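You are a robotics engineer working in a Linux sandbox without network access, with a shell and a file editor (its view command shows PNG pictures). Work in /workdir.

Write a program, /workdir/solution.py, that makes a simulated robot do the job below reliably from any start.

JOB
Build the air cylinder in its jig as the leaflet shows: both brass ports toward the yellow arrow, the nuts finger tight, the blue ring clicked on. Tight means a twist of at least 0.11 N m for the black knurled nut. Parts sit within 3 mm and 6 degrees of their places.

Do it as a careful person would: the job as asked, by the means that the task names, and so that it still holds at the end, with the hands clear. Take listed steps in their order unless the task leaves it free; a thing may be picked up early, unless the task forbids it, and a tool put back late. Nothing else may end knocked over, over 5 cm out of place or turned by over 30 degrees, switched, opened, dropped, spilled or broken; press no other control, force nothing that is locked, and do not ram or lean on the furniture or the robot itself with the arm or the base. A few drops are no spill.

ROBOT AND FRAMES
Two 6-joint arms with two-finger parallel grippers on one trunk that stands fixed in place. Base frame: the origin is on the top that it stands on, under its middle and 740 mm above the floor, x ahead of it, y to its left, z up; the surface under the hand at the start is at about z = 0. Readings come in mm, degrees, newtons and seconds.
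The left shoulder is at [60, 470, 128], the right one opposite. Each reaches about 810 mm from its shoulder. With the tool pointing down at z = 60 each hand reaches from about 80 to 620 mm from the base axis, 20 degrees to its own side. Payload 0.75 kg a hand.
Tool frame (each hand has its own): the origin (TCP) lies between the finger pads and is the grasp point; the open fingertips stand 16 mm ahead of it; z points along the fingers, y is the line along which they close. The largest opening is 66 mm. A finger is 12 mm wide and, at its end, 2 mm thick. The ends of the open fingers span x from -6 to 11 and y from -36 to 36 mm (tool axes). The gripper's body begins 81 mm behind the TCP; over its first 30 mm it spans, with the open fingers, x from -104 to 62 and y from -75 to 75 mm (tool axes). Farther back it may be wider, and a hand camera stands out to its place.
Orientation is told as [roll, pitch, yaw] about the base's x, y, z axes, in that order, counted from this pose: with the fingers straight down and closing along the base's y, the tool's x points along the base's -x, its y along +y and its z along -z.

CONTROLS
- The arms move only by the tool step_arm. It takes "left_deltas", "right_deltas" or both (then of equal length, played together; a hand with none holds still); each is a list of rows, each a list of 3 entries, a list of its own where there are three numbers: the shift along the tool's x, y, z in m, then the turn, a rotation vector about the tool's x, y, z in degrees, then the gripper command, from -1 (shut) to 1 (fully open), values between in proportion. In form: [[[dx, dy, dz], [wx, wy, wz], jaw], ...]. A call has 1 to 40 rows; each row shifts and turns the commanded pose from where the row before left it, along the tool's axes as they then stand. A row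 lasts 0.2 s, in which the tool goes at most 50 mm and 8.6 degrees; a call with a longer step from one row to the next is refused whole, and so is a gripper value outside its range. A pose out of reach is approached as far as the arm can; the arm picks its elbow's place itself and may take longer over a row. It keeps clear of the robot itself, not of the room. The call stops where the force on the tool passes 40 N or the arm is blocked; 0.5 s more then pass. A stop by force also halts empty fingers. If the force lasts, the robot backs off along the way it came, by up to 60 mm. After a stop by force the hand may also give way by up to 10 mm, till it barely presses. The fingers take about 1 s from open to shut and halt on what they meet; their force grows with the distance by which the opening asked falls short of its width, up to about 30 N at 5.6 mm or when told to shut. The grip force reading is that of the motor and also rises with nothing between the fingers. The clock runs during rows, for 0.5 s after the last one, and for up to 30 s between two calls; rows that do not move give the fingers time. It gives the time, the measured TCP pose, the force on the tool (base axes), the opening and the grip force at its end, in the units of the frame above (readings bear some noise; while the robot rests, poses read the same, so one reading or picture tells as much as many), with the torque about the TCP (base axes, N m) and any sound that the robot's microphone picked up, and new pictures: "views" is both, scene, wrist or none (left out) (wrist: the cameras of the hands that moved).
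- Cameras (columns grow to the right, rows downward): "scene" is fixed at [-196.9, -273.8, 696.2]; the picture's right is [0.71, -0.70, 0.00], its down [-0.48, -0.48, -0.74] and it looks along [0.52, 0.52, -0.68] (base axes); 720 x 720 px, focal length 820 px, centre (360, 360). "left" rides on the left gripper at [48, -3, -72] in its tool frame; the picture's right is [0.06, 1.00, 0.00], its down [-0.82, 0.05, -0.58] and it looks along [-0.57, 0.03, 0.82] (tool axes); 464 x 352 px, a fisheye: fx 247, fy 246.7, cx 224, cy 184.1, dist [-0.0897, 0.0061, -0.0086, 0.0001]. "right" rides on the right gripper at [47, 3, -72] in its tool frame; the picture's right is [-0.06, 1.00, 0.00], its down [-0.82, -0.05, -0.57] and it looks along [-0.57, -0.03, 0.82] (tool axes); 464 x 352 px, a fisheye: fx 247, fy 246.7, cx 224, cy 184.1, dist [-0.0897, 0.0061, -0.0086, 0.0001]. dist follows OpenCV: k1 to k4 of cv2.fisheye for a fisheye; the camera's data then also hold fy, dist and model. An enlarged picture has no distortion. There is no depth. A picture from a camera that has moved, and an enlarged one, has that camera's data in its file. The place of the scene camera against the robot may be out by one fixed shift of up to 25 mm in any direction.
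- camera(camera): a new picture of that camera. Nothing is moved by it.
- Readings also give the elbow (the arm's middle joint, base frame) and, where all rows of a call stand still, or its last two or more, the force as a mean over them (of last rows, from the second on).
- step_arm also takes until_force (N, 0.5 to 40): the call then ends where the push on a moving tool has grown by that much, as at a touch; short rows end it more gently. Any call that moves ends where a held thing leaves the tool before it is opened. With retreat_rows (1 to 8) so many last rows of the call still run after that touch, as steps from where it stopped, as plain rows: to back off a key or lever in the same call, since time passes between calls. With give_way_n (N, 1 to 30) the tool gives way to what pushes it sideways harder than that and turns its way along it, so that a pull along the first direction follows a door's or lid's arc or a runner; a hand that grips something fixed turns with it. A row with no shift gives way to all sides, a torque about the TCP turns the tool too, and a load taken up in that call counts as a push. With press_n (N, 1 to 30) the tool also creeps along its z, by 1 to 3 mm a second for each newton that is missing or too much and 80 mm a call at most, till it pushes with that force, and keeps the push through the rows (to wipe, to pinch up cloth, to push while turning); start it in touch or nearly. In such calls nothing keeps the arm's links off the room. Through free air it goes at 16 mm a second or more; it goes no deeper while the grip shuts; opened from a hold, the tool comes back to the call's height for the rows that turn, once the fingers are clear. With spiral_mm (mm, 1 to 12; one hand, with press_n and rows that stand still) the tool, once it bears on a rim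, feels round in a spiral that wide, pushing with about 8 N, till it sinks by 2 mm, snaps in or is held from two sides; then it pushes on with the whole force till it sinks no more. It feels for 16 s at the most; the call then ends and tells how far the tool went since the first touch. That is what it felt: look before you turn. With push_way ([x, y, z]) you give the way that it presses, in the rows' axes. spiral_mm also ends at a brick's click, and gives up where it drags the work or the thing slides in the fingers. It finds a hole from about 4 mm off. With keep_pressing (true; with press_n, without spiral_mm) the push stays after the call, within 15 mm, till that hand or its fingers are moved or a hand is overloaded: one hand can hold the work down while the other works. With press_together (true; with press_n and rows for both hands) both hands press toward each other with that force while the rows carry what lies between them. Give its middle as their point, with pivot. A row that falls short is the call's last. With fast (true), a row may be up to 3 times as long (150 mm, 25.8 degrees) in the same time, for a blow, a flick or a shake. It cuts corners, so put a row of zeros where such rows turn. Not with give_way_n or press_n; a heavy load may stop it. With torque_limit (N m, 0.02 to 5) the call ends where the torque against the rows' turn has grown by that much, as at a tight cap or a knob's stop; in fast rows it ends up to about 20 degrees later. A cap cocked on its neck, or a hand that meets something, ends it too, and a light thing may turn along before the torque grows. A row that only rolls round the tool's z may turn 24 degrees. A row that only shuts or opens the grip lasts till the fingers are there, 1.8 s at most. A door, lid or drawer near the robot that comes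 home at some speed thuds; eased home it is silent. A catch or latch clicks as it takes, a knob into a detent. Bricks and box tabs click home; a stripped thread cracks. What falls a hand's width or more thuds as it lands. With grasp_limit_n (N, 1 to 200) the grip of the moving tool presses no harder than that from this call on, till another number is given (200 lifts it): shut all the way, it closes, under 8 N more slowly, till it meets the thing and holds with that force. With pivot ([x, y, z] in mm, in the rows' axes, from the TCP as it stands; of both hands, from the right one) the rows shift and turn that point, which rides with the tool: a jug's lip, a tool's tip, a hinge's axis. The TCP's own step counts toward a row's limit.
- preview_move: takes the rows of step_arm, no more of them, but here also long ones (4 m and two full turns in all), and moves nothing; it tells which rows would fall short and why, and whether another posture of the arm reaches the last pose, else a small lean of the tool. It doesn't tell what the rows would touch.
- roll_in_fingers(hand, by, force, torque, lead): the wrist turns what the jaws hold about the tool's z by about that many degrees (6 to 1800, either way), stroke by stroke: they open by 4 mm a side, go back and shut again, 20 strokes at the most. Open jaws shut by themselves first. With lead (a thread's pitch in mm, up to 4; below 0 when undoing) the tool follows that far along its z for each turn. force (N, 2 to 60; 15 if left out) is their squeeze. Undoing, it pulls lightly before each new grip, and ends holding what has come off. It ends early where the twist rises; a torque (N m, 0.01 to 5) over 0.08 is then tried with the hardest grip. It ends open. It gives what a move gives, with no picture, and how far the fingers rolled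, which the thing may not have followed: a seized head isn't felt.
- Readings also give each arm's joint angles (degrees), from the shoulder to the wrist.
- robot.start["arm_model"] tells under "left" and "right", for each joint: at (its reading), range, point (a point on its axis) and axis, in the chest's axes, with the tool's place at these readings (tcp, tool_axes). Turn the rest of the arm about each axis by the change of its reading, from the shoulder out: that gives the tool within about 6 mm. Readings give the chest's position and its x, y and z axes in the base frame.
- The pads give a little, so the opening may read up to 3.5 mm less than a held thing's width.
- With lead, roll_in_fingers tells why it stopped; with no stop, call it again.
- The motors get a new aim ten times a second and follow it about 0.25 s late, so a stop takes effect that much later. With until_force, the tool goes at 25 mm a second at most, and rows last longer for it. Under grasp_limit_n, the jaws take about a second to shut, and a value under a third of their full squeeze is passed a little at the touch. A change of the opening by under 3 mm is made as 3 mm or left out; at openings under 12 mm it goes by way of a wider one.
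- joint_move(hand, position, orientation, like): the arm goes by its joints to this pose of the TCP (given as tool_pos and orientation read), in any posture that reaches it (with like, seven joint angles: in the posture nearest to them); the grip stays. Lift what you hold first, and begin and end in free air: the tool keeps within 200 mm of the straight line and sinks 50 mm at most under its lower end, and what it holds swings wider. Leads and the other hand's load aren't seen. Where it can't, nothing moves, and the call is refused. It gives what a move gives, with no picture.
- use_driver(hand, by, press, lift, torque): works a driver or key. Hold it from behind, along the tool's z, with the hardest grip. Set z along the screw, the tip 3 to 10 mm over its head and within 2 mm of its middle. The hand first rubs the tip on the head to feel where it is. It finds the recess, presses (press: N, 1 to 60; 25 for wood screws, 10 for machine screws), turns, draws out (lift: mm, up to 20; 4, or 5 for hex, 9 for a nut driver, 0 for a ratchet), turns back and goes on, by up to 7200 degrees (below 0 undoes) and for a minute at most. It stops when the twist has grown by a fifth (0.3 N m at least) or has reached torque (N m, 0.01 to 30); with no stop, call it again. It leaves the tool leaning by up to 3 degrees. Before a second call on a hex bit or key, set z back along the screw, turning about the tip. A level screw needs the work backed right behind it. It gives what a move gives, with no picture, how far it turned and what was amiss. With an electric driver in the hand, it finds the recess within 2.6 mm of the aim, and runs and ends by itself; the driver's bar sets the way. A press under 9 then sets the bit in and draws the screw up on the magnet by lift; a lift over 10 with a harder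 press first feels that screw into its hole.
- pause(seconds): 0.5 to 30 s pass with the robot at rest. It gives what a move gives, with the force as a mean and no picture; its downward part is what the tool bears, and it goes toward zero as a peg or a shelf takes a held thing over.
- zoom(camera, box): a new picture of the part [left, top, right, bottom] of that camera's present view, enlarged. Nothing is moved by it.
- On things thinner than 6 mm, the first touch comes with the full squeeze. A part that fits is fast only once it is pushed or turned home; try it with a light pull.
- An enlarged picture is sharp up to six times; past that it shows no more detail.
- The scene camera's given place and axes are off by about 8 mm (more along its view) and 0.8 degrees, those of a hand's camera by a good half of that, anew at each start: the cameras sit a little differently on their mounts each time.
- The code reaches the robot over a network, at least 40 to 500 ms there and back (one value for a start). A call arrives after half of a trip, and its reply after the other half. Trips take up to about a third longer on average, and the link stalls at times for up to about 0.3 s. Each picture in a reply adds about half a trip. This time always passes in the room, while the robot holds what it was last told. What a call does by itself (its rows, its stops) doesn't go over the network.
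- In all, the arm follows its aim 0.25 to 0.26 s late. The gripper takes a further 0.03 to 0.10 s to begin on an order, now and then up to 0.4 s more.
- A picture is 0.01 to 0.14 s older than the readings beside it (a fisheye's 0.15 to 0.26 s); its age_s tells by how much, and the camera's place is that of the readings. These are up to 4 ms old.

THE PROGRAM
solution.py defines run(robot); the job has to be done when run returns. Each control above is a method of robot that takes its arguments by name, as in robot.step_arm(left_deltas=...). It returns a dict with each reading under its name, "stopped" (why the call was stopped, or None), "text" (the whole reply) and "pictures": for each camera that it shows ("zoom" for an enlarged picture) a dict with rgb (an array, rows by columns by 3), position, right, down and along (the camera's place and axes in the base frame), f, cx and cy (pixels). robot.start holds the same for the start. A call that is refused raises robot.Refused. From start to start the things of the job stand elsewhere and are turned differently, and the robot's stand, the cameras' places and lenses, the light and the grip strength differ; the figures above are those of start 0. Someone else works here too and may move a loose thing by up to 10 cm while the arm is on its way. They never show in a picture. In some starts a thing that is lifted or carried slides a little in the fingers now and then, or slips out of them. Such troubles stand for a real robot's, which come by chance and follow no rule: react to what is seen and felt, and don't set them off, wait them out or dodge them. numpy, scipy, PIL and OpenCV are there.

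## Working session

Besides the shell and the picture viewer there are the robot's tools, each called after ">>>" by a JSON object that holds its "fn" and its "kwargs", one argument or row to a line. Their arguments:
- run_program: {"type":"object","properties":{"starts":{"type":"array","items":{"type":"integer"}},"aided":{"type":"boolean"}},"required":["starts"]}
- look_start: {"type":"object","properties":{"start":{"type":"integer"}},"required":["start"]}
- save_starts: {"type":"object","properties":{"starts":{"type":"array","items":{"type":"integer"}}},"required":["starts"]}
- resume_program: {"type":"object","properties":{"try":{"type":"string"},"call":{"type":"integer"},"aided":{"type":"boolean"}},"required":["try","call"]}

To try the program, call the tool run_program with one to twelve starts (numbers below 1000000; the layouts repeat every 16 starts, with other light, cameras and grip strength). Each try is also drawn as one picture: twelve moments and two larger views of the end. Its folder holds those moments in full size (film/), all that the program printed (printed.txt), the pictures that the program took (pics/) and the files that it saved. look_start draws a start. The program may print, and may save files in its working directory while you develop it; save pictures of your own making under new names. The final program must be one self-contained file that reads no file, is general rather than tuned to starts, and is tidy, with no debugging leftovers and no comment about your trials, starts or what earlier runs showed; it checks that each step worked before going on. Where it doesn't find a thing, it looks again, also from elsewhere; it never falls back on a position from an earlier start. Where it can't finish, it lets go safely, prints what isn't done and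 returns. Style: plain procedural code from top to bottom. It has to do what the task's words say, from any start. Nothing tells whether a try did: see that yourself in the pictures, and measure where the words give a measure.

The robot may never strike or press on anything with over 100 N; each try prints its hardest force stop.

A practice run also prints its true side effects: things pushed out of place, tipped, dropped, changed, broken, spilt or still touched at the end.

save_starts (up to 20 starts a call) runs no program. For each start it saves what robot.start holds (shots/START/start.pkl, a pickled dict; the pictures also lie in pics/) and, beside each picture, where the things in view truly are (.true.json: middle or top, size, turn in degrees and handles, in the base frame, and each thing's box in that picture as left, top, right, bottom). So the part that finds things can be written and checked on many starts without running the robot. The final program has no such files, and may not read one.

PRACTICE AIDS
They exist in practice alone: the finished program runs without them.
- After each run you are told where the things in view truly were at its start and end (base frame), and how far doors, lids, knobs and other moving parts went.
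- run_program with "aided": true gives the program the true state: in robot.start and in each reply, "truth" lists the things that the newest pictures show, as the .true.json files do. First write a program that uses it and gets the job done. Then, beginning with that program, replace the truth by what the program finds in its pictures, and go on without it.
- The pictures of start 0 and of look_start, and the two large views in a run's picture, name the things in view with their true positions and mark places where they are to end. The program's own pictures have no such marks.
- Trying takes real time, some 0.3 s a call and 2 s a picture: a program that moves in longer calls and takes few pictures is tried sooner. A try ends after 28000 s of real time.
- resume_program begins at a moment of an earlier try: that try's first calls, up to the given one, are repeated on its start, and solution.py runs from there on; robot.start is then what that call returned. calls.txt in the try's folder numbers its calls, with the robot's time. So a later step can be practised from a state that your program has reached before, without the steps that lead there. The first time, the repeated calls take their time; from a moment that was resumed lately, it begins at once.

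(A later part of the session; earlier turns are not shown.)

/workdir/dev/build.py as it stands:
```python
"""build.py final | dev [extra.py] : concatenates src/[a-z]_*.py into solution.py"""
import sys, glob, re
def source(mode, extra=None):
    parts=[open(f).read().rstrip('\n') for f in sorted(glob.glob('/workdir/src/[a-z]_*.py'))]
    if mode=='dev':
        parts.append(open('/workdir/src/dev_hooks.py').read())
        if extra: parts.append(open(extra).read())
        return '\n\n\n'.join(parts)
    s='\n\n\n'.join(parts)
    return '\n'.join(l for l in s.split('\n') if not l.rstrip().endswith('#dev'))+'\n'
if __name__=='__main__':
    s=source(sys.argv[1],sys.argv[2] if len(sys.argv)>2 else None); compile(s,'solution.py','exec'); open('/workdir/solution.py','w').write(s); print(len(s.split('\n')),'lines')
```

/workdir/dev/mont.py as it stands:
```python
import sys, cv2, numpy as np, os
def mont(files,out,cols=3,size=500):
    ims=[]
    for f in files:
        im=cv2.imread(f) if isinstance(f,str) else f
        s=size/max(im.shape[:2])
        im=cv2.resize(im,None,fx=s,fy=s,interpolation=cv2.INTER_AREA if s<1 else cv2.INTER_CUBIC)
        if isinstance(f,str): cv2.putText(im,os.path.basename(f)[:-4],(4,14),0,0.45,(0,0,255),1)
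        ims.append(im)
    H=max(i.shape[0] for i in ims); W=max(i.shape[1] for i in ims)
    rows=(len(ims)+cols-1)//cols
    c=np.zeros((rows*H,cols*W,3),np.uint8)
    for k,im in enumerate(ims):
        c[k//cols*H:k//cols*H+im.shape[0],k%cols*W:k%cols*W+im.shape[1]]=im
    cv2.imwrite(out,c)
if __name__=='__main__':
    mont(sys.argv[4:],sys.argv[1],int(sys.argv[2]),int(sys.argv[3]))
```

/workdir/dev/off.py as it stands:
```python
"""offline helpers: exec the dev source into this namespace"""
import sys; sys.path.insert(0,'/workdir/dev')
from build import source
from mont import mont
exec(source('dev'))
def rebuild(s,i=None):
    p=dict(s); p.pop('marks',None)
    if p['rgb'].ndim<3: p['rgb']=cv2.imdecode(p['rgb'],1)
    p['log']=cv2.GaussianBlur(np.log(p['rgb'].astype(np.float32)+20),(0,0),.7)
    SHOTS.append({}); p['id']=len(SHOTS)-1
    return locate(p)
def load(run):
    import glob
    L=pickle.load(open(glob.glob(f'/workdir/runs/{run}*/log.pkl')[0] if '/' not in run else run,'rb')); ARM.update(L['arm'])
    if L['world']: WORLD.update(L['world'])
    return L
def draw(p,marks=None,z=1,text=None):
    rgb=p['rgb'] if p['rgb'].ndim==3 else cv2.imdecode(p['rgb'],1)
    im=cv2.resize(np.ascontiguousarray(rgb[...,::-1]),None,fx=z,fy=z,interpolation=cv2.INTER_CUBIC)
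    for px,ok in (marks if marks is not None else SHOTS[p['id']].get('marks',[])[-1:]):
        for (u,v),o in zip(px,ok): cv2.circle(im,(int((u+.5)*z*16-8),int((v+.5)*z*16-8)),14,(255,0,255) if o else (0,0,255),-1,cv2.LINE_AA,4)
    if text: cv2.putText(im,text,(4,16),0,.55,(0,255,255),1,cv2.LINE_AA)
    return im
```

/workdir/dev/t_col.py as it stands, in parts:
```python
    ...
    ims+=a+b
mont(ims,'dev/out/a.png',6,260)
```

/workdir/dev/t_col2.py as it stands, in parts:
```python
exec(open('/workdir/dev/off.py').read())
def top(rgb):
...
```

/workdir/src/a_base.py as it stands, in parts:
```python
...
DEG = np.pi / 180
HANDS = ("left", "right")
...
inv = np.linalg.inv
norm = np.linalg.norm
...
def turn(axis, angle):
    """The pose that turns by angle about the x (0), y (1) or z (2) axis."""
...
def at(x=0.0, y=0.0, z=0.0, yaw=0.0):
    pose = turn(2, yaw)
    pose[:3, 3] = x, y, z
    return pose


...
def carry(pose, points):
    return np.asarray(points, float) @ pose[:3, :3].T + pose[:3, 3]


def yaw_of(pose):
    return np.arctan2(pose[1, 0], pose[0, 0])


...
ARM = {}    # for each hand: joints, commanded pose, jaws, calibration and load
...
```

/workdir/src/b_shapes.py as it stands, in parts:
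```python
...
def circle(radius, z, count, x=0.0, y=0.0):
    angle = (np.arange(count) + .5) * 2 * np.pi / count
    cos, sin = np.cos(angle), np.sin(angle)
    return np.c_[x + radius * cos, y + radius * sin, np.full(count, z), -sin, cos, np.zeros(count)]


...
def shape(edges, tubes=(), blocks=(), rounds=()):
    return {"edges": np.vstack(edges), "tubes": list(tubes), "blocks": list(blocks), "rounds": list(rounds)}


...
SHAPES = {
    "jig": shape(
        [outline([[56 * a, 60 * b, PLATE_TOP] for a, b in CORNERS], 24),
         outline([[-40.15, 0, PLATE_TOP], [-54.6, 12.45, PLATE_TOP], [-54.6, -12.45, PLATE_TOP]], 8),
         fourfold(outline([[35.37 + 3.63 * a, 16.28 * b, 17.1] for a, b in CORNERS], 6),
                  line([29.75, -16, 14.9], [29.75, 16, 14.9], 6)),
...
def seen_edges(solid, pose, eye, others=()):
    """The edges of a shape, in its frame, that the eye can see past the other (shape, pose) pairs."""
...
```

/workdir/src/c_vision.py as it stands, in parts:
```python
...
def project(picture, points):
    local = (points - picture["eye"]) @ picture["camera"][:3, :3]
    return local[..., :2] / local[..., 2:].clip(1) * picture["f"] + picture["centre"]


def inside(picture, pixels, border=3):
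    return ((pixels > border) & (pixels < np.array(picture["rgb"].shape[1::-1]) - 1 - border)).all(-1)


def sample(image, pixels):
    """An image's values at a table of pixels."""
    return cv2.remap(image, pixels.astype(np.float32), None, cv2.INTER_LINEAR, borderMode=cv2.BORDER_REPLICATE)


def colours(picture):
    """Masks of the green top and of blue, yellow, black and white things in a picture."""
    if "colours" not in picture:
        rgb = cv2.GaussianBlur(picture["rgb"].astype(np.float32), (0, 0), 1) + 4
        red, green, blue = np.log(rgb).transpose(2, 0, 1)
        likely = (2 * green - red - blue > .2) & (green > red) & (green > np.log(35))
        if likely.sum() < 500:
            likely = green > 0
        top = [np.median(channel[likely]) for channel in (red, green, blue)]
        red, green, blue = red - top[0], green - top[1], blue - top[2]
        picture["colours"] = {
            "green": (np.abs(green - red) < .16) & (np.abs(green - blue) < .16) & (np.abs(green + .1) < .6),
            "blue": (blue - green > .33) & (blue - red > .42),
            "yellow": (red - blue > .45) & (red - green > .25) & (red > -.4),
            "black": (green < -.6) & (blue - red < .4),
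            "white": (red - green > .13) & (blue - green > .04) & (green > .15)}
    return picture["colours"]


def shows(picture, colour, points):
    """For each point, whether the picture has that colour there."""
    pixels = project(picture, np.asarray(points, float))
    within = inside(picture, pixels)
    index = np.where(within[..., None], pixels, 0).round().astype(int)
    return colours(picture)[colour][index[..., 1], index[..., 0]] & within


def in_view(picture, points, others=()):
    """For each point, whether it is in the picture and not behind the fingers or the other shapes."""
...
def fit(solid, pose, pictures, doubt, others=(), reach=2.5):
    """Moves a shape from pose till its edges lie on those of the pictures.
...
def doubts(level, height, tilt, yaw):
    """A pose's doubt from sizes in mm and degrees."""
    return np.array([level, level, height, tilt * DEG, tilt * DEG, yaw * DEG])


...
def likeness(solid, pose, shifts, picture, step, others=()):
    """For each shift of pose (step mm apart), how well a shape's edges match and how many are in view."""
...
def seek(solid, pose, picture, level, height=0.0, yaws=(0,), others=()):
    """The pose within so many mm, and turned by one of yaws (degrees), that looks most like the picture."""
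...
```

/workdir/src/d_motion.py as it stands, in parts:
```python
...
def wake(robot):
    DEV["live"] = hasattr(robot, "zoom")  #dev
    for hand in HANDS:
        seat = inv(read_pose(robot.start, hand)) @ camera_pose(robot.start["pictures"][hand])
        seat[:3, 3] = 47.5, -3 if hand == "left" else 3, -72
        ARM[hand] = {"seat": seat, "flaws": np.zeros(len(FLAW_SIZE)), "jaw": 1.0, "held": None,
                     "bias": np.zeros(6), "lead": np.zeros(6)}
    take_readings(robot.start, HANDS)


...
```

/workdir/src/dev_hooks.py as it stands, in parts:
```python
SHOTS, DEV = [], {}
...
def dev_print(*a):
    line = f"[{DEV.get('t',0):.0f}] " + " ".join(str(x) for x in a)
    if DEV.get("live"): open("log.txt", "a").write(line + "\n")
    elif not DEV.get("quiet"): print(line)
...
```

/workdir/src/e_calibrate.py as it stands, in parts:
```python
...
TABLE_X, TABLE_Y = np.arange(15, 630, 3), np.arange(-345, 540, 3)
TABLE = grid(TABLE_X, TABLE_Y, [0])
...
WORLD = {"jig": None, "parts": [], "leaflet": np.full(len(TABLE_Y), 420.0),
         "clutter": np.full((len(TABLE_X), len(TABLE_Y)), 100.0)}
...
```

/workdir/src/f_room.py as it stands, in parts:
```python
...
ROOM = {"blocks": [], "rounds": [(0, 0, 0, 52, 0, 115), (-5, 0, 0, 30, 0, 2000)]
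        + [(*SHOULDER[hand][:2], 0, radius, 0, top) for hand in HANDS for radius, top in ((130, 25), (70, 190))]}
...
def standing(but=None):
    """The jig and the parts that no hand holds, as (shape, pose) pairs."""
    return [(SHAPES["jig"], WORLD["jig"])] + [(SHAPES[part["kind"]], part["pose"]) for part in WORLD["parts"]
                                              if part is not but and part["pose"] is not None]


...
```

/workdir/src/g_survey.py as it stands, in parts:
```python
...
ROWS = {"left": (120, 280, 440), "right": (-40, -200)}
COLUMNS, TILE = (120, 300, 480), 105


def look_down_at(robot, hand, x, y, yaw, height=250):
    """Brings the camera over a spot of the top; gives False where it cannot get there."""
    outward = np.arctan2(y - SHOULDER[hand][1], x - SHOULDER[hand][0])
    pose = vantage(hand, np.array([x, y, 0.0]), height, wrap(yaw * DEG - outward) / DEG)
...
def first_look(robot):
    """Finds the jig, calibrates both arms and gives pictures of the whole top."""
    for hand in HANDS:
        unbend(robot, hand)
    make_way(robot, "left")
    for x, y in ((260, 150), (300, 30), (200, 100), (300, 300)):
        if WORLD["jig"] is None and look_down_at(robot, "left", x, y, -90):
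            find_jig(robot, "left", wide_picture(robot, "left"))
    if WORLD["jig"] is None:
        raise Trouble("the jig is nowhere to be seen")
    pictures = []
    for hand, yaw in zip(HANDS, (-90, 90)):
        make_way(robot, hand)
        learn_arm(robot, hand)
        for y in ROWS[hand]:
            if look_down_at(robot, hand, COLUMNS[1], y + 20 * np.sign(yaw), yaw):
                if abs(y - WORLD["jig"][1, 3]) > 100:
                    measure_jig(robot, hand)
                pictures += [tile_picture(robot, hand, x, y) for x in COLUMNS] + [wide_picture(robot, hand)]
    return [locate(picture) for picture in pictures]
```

```bash
cd /workdir && python3 - <<'E'
p='/workdir/src/c_vision.py'; s=open(p).read()
a=s.index('def colours'); b=s.index('def shows')
s=s[:a]+'''def log_colours(rgb):
    """Each pixel's brightness, and its red and blue against its green, as logarithms."""
    red, green, blue = np.log(cv2.GaussianBlur(np.asarray(rgb, np.float32), (0, 0), 1) + 4).transpose(2, 0, 1)
    return green, red - green, blue - green


def top_tint(rgb):
    """The red and blue of the green top as this camera shows it."""
    light, red, blue = log_colours(rgb)
    likely = (red + blue < -.2) & (red < 0) & (blue < 0) & (light > 3.6)
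    return np.median(red[likely]), np.median(blue[likely])


def colours(picture):
    """Masks of the top's green and of blue, yellow and dark things in a picture."""
    if "colours" not in picture:
        light, red, blue = log_colours(picture["rgb"])
        red, blue = red - ARM[picture["hand"]]["tint"][0], blue - ARM[picture["hand"]]["tint"][1]
        green = (np.abs(red + blue) < .19) & (np.abs(red - blue) < .19)
        light = light - (np.median(light[green]) if green.mean() > .1 else 4.6)
        picture["colours"] = {
            "green": green & (light > -1.3) & (light < .55),
            "bare": green & (np.abs(light) < .55),
            "blue": (blue > .3) & (blue - red > .36),
            "yellow": (red - blue > .45) & (red > .25) & (light > -.9),
            "dark": (light < -.1) & (np.abs(red - blue) < .3) & (red + blue > .15) | (light < -1.3)}
    return picture["colours"]


'''+s[b:]
open(p,'w').write(s)
p='/workdir/src/d_motion.py'; s=open(p).read()
s=s.replace('''"bias": np.zeros(6), "lead": np.zeros(6)}''','''"bias": np.zeros(6), "lead": np.zeros(6), "tint": top_tint(robot.start["pictures"][hand]["rgb"])}''')
open(p,'w').write(s)
p='/workdir/src/g_survey.py'; s=open(p).read()
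s+='''

def map_leaflet(pictures):
    """Notes for each y where the green top ends at the leaflet's foot."""
    green = np.any([shows(picture, "green", TABLE) & in_view(picture, TABLE) for picture in pictures], axis=0)
    green = cv2.morphologyEx(green.reshape(len(TABLE_X), -1).astype(np.uint8), cv2.MORPH_OPEN, np.ones((5, 5)))
    ends = np.maximum((green * TABLE_X[:, None]).max(0), 380).astype(np.float32)[None]
    ends = cv2.morphologyEx(ends, cv2.MORPH_CLOSE, np.ones((1, 41)))
    WORLD["leaflet"] = cv2.erode(ends, np.ones((1, 5)))[0]


def open_top():
    """For each spot of the top, whether a part could stand there."""
    beside = np.abs(carry(inv(WORLD["jig"]), TABLE)[:, :2]) - [56, 60]
    free = (beside.max(1) > 3) & (TABLE[:, 0] < np.interp(TABLE[:, 1], TABLE_Y, WORLD["leaflet"]))
    for x, y, _, radius, _, _ in ROOM["rounds"]:
        free &= np.hypot(TABLE[:, 0] - x, TABLE[:, 1] - y) > radius - 15
    return free


def map_clutter(pictures):
    """Notes how far each spot is from the low things that are neither the jig nor a part."""
    things = standing()
    seen = np.array([in_view(picture, TABLE, things) for picture in pictures])
    green = np.array([shows(picture, "green", TABLE) for picture in pictures])
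    clutter = seen.any(0) & ~(seen & green).any(0) & open_top()
    for solid, pose in things[1:]:
        clutter &= norm(TABLE - pose[:3, 3], axis=1) > np.abs(solid["edges"][:, :2]).max() * 1.3 + 4
    clutter = cv2.morphologyEx(clutter.reshape(len(TABLE_X), -1).astype(np.uint8), cv2.MORPH_OPEN, np.ones((7, 7)))
    WORLD["clutter"] = 3 * cv2.distanceTransform(1 - clutter, cv2.DIST_L2, 5) - 2


def has_colour(kind, pose, picture, others):
    """Whether the part's upper face has its colour in the picture."""
    radius, height = FACE[kind]
    points = carry(pose, circle(radius, height, 24)[:, :3])
    points = points[in_view(picture, points, [(SHAPES[kind], pose), *others])]
    if len(points) < 6:
        return False
    share = {colour: shows(picture, colour, points).mean() for colour in colours(picture)}
    if kind == "ring":
        return share["blue"] > .5
    if kind == "nut":
        return share["dark"] > .6
    return share["bare"] + share["blue"] + share["yellow"] < .5


def measure(kind, guess, picture, level, others, height=1.5):
    """A standing part's pose in a picture, within level mm of guess, and how well it fits (0 to 1)."""
    solid, square = SHAPES[kind], kind.endswith("cap")
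    pose = seek(solid, guess, picture, level, 0, (-8, -4, 0, 4, 8) if square else (0,), others)
    pose, share, _ = fit(solid, pose, [picture], doubts(4, height, .3, 6 * square), others, reach=2)
    return pose, share * has_colour(kind, pose, picture, others)


def clearest(kind, pose, pictures, others):
    """The pictures that show most of a part standing at pose, best first."""
    def worth(picture):
        edges = seen_edges(SHAPES[kind], pose, picture["eye"], (picture["fingers"], *others))
        count = inside(picture, project(picture, carry(pose, edges[:, :3]))).sum()
        return count * (picture["f"] / norm(pose[:3, 3] - picture["eye"])) ** .3
    return sorted((picture for picture in pictures if worth(picture) > 20), key=worth, reverse=True)


def hunt(kind, pictures, free):
    """The poses at which the pictures show such a part on the free spots, the surest first."""
    solid, others = SHAPES[kind], standing()
    for other, pose in others[1:]:
        free = free & (norm(TABLE - pose[:3, 3], axis=1) > other["edges"][:, 0].max() + solid["edges"][:, 0].max() - 4)
    spots = TABLE[free]
    tops = spots + [0, 0, FACE[kind][1]]
    seen = np.array([in_view(picture, tops, others) for picture in pictures])
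    bare = np.array([shows(picture, "bare", tops) for picture in pictures]) & seen
    likely = seen.sum(0) > bare.sum(0) * (0 if kind == "ring" else 2)
    if kind == "ring":
        blue = np.any([shows(picture, "blue", tops) for picture in pictures], axis=0)
        likely &= norm(spots[:, None] - spots[blue][::3], axis=2).min(1, initial=99) < 12
    spots, seen = spots[likely], seen[:, likely]
    yaws = np.arange(0, 90, 10) * DEG if kind.endswith("cap") else [0]
    total, count = np.zeros((2, len(yaws), len(spots)))
    blocks = (spots // 60) @ [100, 1, 0]
    for block, (k, yaw) in itertools.product(np.unique(blocks), enumerate(yaws)):
        here = blocks == block
        for picture, views in zip(pictures, seen):
            if views[here].any():
                merit, number = likeness(solid, turn(2, yaw), spots[here], picture, 3, others)
                total[k, here] += merit * views[here]
                count[k, here] += number * views[here]
    merits = total / (count + 30)
    found = []
    for _ in range(8 if kind == "nut" else 3):
        if not merits.size or merits.max() < .1:
            break
        k, index = np.unravel_index(merits.argmax(), merits.shape)
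        guess = at(*spots[index], yaws[k])
        tries = [measure(kind, guess, picture, 4, others) for picture in clearest(kind, guess, pictures, others)[:2]]
        pose, share = max(tries, key=lambda result: result[1], default=(guess, 0))
        dev_print("   hunt", kind, spots[index][:2], "merit", merits.max().round(2), "share", [round(t[1], 2) for t in tries])  #dev
        if share > SURE and merits.max() > .18:
            found.append((share + merits.max(), at(*pose[:2, 3], 0, yaw_of(pose))))
        merits[:, norm(spots - spots[index], axis=1) < 15] = 0
    return [pose for _, pose in sorted(found, key=lambda result: -result[0])]


def find_parts(pictures, free):
    """Gives a pose to the parts that have none, where the pictures show them."""
    for kind in KINDS:
        missing = [part for part in WORLD["parts"] if part["kind"] == kind and part["state"] == "lost"]
        for part, pose in zip(missing, hunt(kind, pictures, free) if missing else []):
            part.update(pose=pose, state="loose", port=not kind.endswith("cap"))
'''
s=s.replace('''COLUMNS, TILE = (120, 300, 480), 105
''','''COLUMNS, TILE = (120, 300, 480), 105
KINDS = ("end cap", "barrel", "piston", "front cap", "nut", "ring")
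FACE = {"end cap": (12, 29), "barrel": (21.7, 64), "piston": (14, 17), "front cap": (21, 29),
        "nut": (5.7, 16), "ring": (11, 9)}      # radius and height of a circle on each part's upper face
SURE = .55                                      # the share of a part's edges that must be found
''')
open(p,'w').write(s)
E
cat > dev/truth.py <<'E'
import json,re
NAMES={'tie-rod end cap':'end cap','cylinder barrel':'barrel','piston':'piston','front cap':'front cap','black knurled nut':'nut','blue wiper ring':'ring'}
LAY="""0 E(321,376) B(154,11) P(241,-60) F(366,-167) n(240,175)(406,-61)(361,196)(122,78) R(81,86); 1 E(251,333) B(322,112) P(323,-109) F(84,-119) n(340,61)(390,200)(271,79)(418,123) R(231,-195); 2 E(394,220) B(173,113) P(392,404) F(354,53) n(315,479)(240,-26)(452,390)(436,85) R(360,-72); 3 E(50,-95) B(146,-66) P(374,186) F(325,88) n(248,-60)(108,15)(368,274)(174,145) R(226,190); 4 E(239,139) B(101,36) P(92,228) F(314,-144) n(338,288)(374,287)(356,231)(321,328) R(148,-84); 5 E(305,418) B(426,3) P(245,-69) F(347,-116) n(319,112)(445,216)(133,258)(362,64) R(391,-199); 6 E(382,37) B(364,-134) P(256,133) F(108,74) n(104,227)(143,356)(366,267)(546,233) R(127,-45); 7 E(375,-86) B(396,26) P(255,423) F(269,-126) n(108,30)(92,192)(237,104)(347,288) R(491,64); 8 E(223,182) B(394,17) P(492,306) F(302,-106) n(254,443)(140,1)(143,320)(355,348) R(173,-121); 9 E(343,59) B(415,-19) P(347,227) F(224,-91) n(248,140)(349,343)(205,206)(289,354) R(184,9); 10 E(71,99) B(349,134) P(117,178) F(196,-192) n(103,237)(313,258)(267,369)(317,-46) R(288,30); 11 E(390,-46) B(293,-156) P(223,388) F(176,-132) n(261,159)(155,42)(142,106)(361,134) R(396,89); 12 E(291,154) B(368,-19) P(84,77) F(427,88) n(346,45)(305,-66)(180,266)(185,205) R(192,-166); 13 E(353,-28) B(272,-213) P(84,233) F(80,-83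) n(266,147)(281,-97)(142,232)(286,191) R(339,129); 14 E(186,172) B(288,35) P(365,90) F(304,-104) n(137,114)(281,358)(106,238)(258,211) R(193,-68); 15 E(115,281) B(168,-235) P(333,30) F(195,-133) n(407,361)(363,131)(222,193)(195,423) R(193,116)"""
def layout(s):
    v=[tuple(map(int,m)) for m in re.findall(r'\((-?\d+),(-?\d+)\)',LAY.split(';')[s%16])]
    return list(zip(['end cap','barrel','piston','front cap']+['nut']*4+['ring'],v))
E
cat > dev/t_det.py <<'E'
exec(open('/workdir/dev/off.py').read())
from truth import layout
import glob
ims=[]; DEV['quiet']='-v' not in sys.argv
for run in [r for a in sys.argv[1:] if a[0]!='-' for r in sorted(glob.glob(f'runs/{a}*/log.pkl'))]:
    L=load(run); st=int(run.split('start')[1].split('/')[0]); DEV.pop('live',None)
    if not L['extra']['ids']: continue
    for h in HANDS: ARM[h]['tint']=top_tint(L['extra']['start']['pictures'][h]['rgb'])
    P=[rebuild(L['shots'][i]) for i in L['extra']['ids']]; t=time.time()
    WORLD['parts']=[dict(kind=k,pose=None,state='lost') for k in KINDS for _ in range(4 if k=='nut' else 1)]
    map_leaflet(P); find_parts(P,open_top()); map_clutter(P)
    out=[]; ds=[]
    for k,xy in layout(st):
        d=min([p['pose'][:2,3]-xy for p in WORLD['parts'] if p['kind']==k and p['pose'] is not None],key=norm,default=np.array([99,99])); ds.append(d)
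    m=np.median(ds,0); print(st,f'{time.time()-t:.0f}s shift',m.round(),[int(norm(d-m)) for d in ds])
    im=np.zeros((len(TABLE_X),len(TABLE_Y),3),np.uint8)
    for p in P[::-1]:
        v=in_view(p,TABLE).reshape(im.shape[:2]); im[v]=sample(p['rgb'],project(p,TABLE).reshape(*im.shape[:2],2))[v][:,::-1]
    im[WORLD['clutter']<0]//=np.array([3,3,1],np.uint8); im=cv2.resize(im,None,fx=2,fy=2)
    px=lambda x,y:(int((y-TABLE_Y[0])/1.5),int((x-TABLE_X[0])/1.5))
    cv2.polylines(im,[np.array([px(x,y) for x,y in zip(WORLD['leaflet'],TABLE_Y)])],0,(0,0,255))
    for p in WORLD['parts']:
        if p['pose'] is not None: cv2.circle(im,px(*p['pose'][:2,3]),int(SHAPES[p['kind']]['edges'][:,0].max()/1.5),(255,0,255),1)
    im=np.ascontiguousarray(im[::-1,::-1]); cv2.putText(im,str(st),(4,16),0,.6,(0,255,255),2); ims.append(im)
mont(ims,'dev/out/a.png',min(len(ims),3 if len(ims)<10 else 4),590 if len(ims)<10 else 490)
E
export OMP_NUM_THREADS=1; python3 dev/t_det.py 009 -v
```

```text
[0]    hunt end cap [402. -48.] merit 0.42 share [np.float64(0.94), np.float64(0.9)]
[0]    hunt end cap [414. -63.] merit 0.25 share [np.float64(0.41), np.float64(0.28)]
[0]    hunt end cap [561. 309.] merit 0.22 share [np.float64(0.28), np.float64(0.0)]
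[0]    hunt barrel [ 303. -159.] merit 0.62 share [np.float64(0.85), np.float64(0.87)]
[0]    hunt barrel [282. 297.] merit 0.23 share [np.float64(0.23), np.float64(0.0)]
[0]    hunt barrel [243. 408.] merit 0.22 share [np.float64(0.0), np.float64(0.0)]
[0]    hunt piston [234. 390.] merit 0.43 share [np.float64(0.74), np.float64(0.81)]
[0]    hunt piston [408.  87.] merit 0.23 share [np.float64(0.0), np.float64(0.0)]
[0]    hunt piston [237. 405.] merit 0.22 share [np.float64(0.31), np.float64(0.37)]
[0]    hunt front cap [ 186. -135.] merit 0.4 share [np.float64(0.89), np.float64(0.91)]
[0]    hunt front cap [ 306. -294.] merit 0.23 share [np.float64(0.32), np.float64(0.0)]
[0]    hunt front cap [ 288. -291.] merit 0.22 share [np.float64(0.32), np.float64(0.0)]
[0]    hunt nut [165.  42.] merit 0.53 share [np.float64(0.97), np.float64(0.97)]
[0]    hunt nut [153. 105.] merit 0.48 share [np.float64(0.95), np.float64(0.97)]
[0]    hunt nut [273. 159.] merit 0.43 share [np.float64(0.99), np.float64(0.0)]
[0]    hunt nut [ 288. -291.] merit 0.42 share [np.float64(0.0)]
[0]    hunt nut [372. 132.] merit 0.4 share [np.float64(1.0), np.float64(0.8)]
[0]    hunt nut [ 246. -291.] merit 0.4 share [np.float64(0.0)]
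[0]    hunt nut [ 330. -291.] merit 0.37 share [np.float64(0.0)]
[0]    hunt nut [408.  87.] merit 0.37 share [np.float64(0.68), np.float64(0.73)]
[0]    hunt ring [411.  87.] merit 0.54 share [np.float64(0.89), np.float64(0.93)]
11 38s shift [11. -1.] [2, 1, 1, 2, 0, 1, 1, 1, 2]
[0]    hunt end cap [384.  30.] merit 0.5 share [np.float64(0.88), np.float64(0.88)]
[0]    hunt end cap [276. 291.] merit 0.21 share [np.float64(0.0), np.float64(0.0)]
[0]    hunt end cap [ 312. -300.] merit 0.21 share [np.float64(0.36), np.float64(0.0)]
[0]    hunt barrel [ 366. -141.] merit 0.61 share [np.float64(0.61), np.float64(0.61)]
[0]    hunt barrel [285. 297.] merit 0.22 share [np.float64(0.0), np.float64(0.28)]
[0]    hunt barrel [255. 294.] merit 0.21 share [np.float64(0.0), np.float64(0.0)]
[0]    hunt piston [264. 138.] merit 0.33 share [np.float64(0.31), np.float64(0.53)]
[0]    hunt piston [138. -42.] merit 0.23 share [np.float64(0.0), np.float64(0.0)]
[0]    hunt piston [282. 297.] merit 0.21 share [np.float64(0.0), np.float64(0.0)]
[0]    hunt front cap [111.  69.] merit 0.45 share [np.float64(0.94), np.float64(0.0)]
[0]    hunt front cap [ 279. -297.] merit 0.21 share [np.float64(0.39), np.float64(0.0)]
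[0]    hunt front cap [ 237. -297.] merit 0.2 share [np.float64(0.0), np.float64(0.0)]
[0]    hunt nut [108. 225.] merit 0.5 share [np.float64(0.94), np.float64(0.98)]
[0]    hunt nut [ 276. -294.] merit 0.44 share [np.float64(0.0)]
[0]    hunt nut [372. 261.] merit 0.41 share [np.float64(0.89), np.float64(0.86)]
[0]    hunt nut [ 234. -294.] merit 0.4 share [np.float64(0.0)]
[0]    hunt nut [147. 351.] merit 0.39 share [np.float64(0.97), np.float64(0.99)]
[0]    hunt nut [555. 225.] merit 0.35 share [np.float64(0.95)]
[0]    hunt nut [132. -45.] merit 0.34 share [np.float64(0.55), np.float64(0.74)]
[0]    hunt nut [ 318. -294.] merit 0.32 share [np.float64(0.0)]
[0]    hunt ring [132. -45.] merit 0.36 share [np.float64(0.5), np.float64(0.95)]
[0]    hunt ring [255. 132.] merit 0.18 share [np.float64(0.0), np.float64(0.0)]
6 37s shift [ 4. -5.] [1, 4, 141, 1, 2, 1, 3, 6, 3]
[0]    hunt end cap [372. -84.] merit 0.45 share [np.float64(0.93), np.float64(0.86)]
[0]    hunt end cap [372. -69.] merit 0.21 share [np.float64(0.48), np.float64(0.5)]
[0]    hunt end cap [ 315. -294.] merit 0.2 share [np.float64(0.34), np.float64(0.0)]
[0]    hunt barrel [396.  27.] merit 0.54 share [np.float64(0.72), np.float64(0.76)]
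[0]    hunt barrel [255. 441.] merit 0.23 share [np.float64(0.0), np.float64(0.0)]
[0]    hunt barrel [ 252. -276.] merit 0.18 share [np.float64(0.0), np.float64(0.0)]
[0]    hunt piston [249. 429.] merit 0.35 share [np.float64(0.71), np.float64(0.74)]
[0]    hunt piston [252. 444.] merit 0.24 share [np.float64(0.35), np.float64(0.46)]
[0]    hunt piston [ 330. -285.] merit 0.21 share [np.float64(0.0), np.float64(0.0)]
[0]    hunt front cap [ 270. -129.] merit 0.41 share [np.float64(0.99), np.float64(0.68)]
[0]    hunt front cap [ 279. -291.] merit 0.21 share [np.float64(0.22), np.float64(0.0)]
[0]    hunt front cap [258. 297.] merit 0.2 share [np.float64(0.0), np.float64(0.33)]
[0]    hunt nut [105.  30.] merit 0.5 share [np.float64(0.92), np.float64(0.96)]
[0]    hunt nut [ 279. -288.] merit 0.42 share [np.float64(0.0)]
[0]    hunt nut [342. 294.] merit 0.42 share [np.float64(0.84), np.float64(0.0)]
[0]    hunt nut [ 237. -288.] merit 0.42 share [np.float64(0.0)]
[0]    hunt nut [234. 105.] merit 0.39 share [np.float64(0.84), np.float64(0.86)]
[0]    hunt nut [ 318. -288.] merit 0.37 share [np.float64(0.0)]
[0]    hunt nut [486.  69.] merit 0.36 share [np.float64(0.0), np.float64(0.0)]
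[0]    hunt nut [ 87. 192.] merit 0.33 share [np.float64(0.9), np.float64(0.97)]
[0]    hunt ring [489.  69.] merit 0.54 share [np.float64(0.89), np.float64(0.93)]
7 40s shift [-4.  4.] [1, 1, 5, 6, 2, 3, 2, 1, 2]
```

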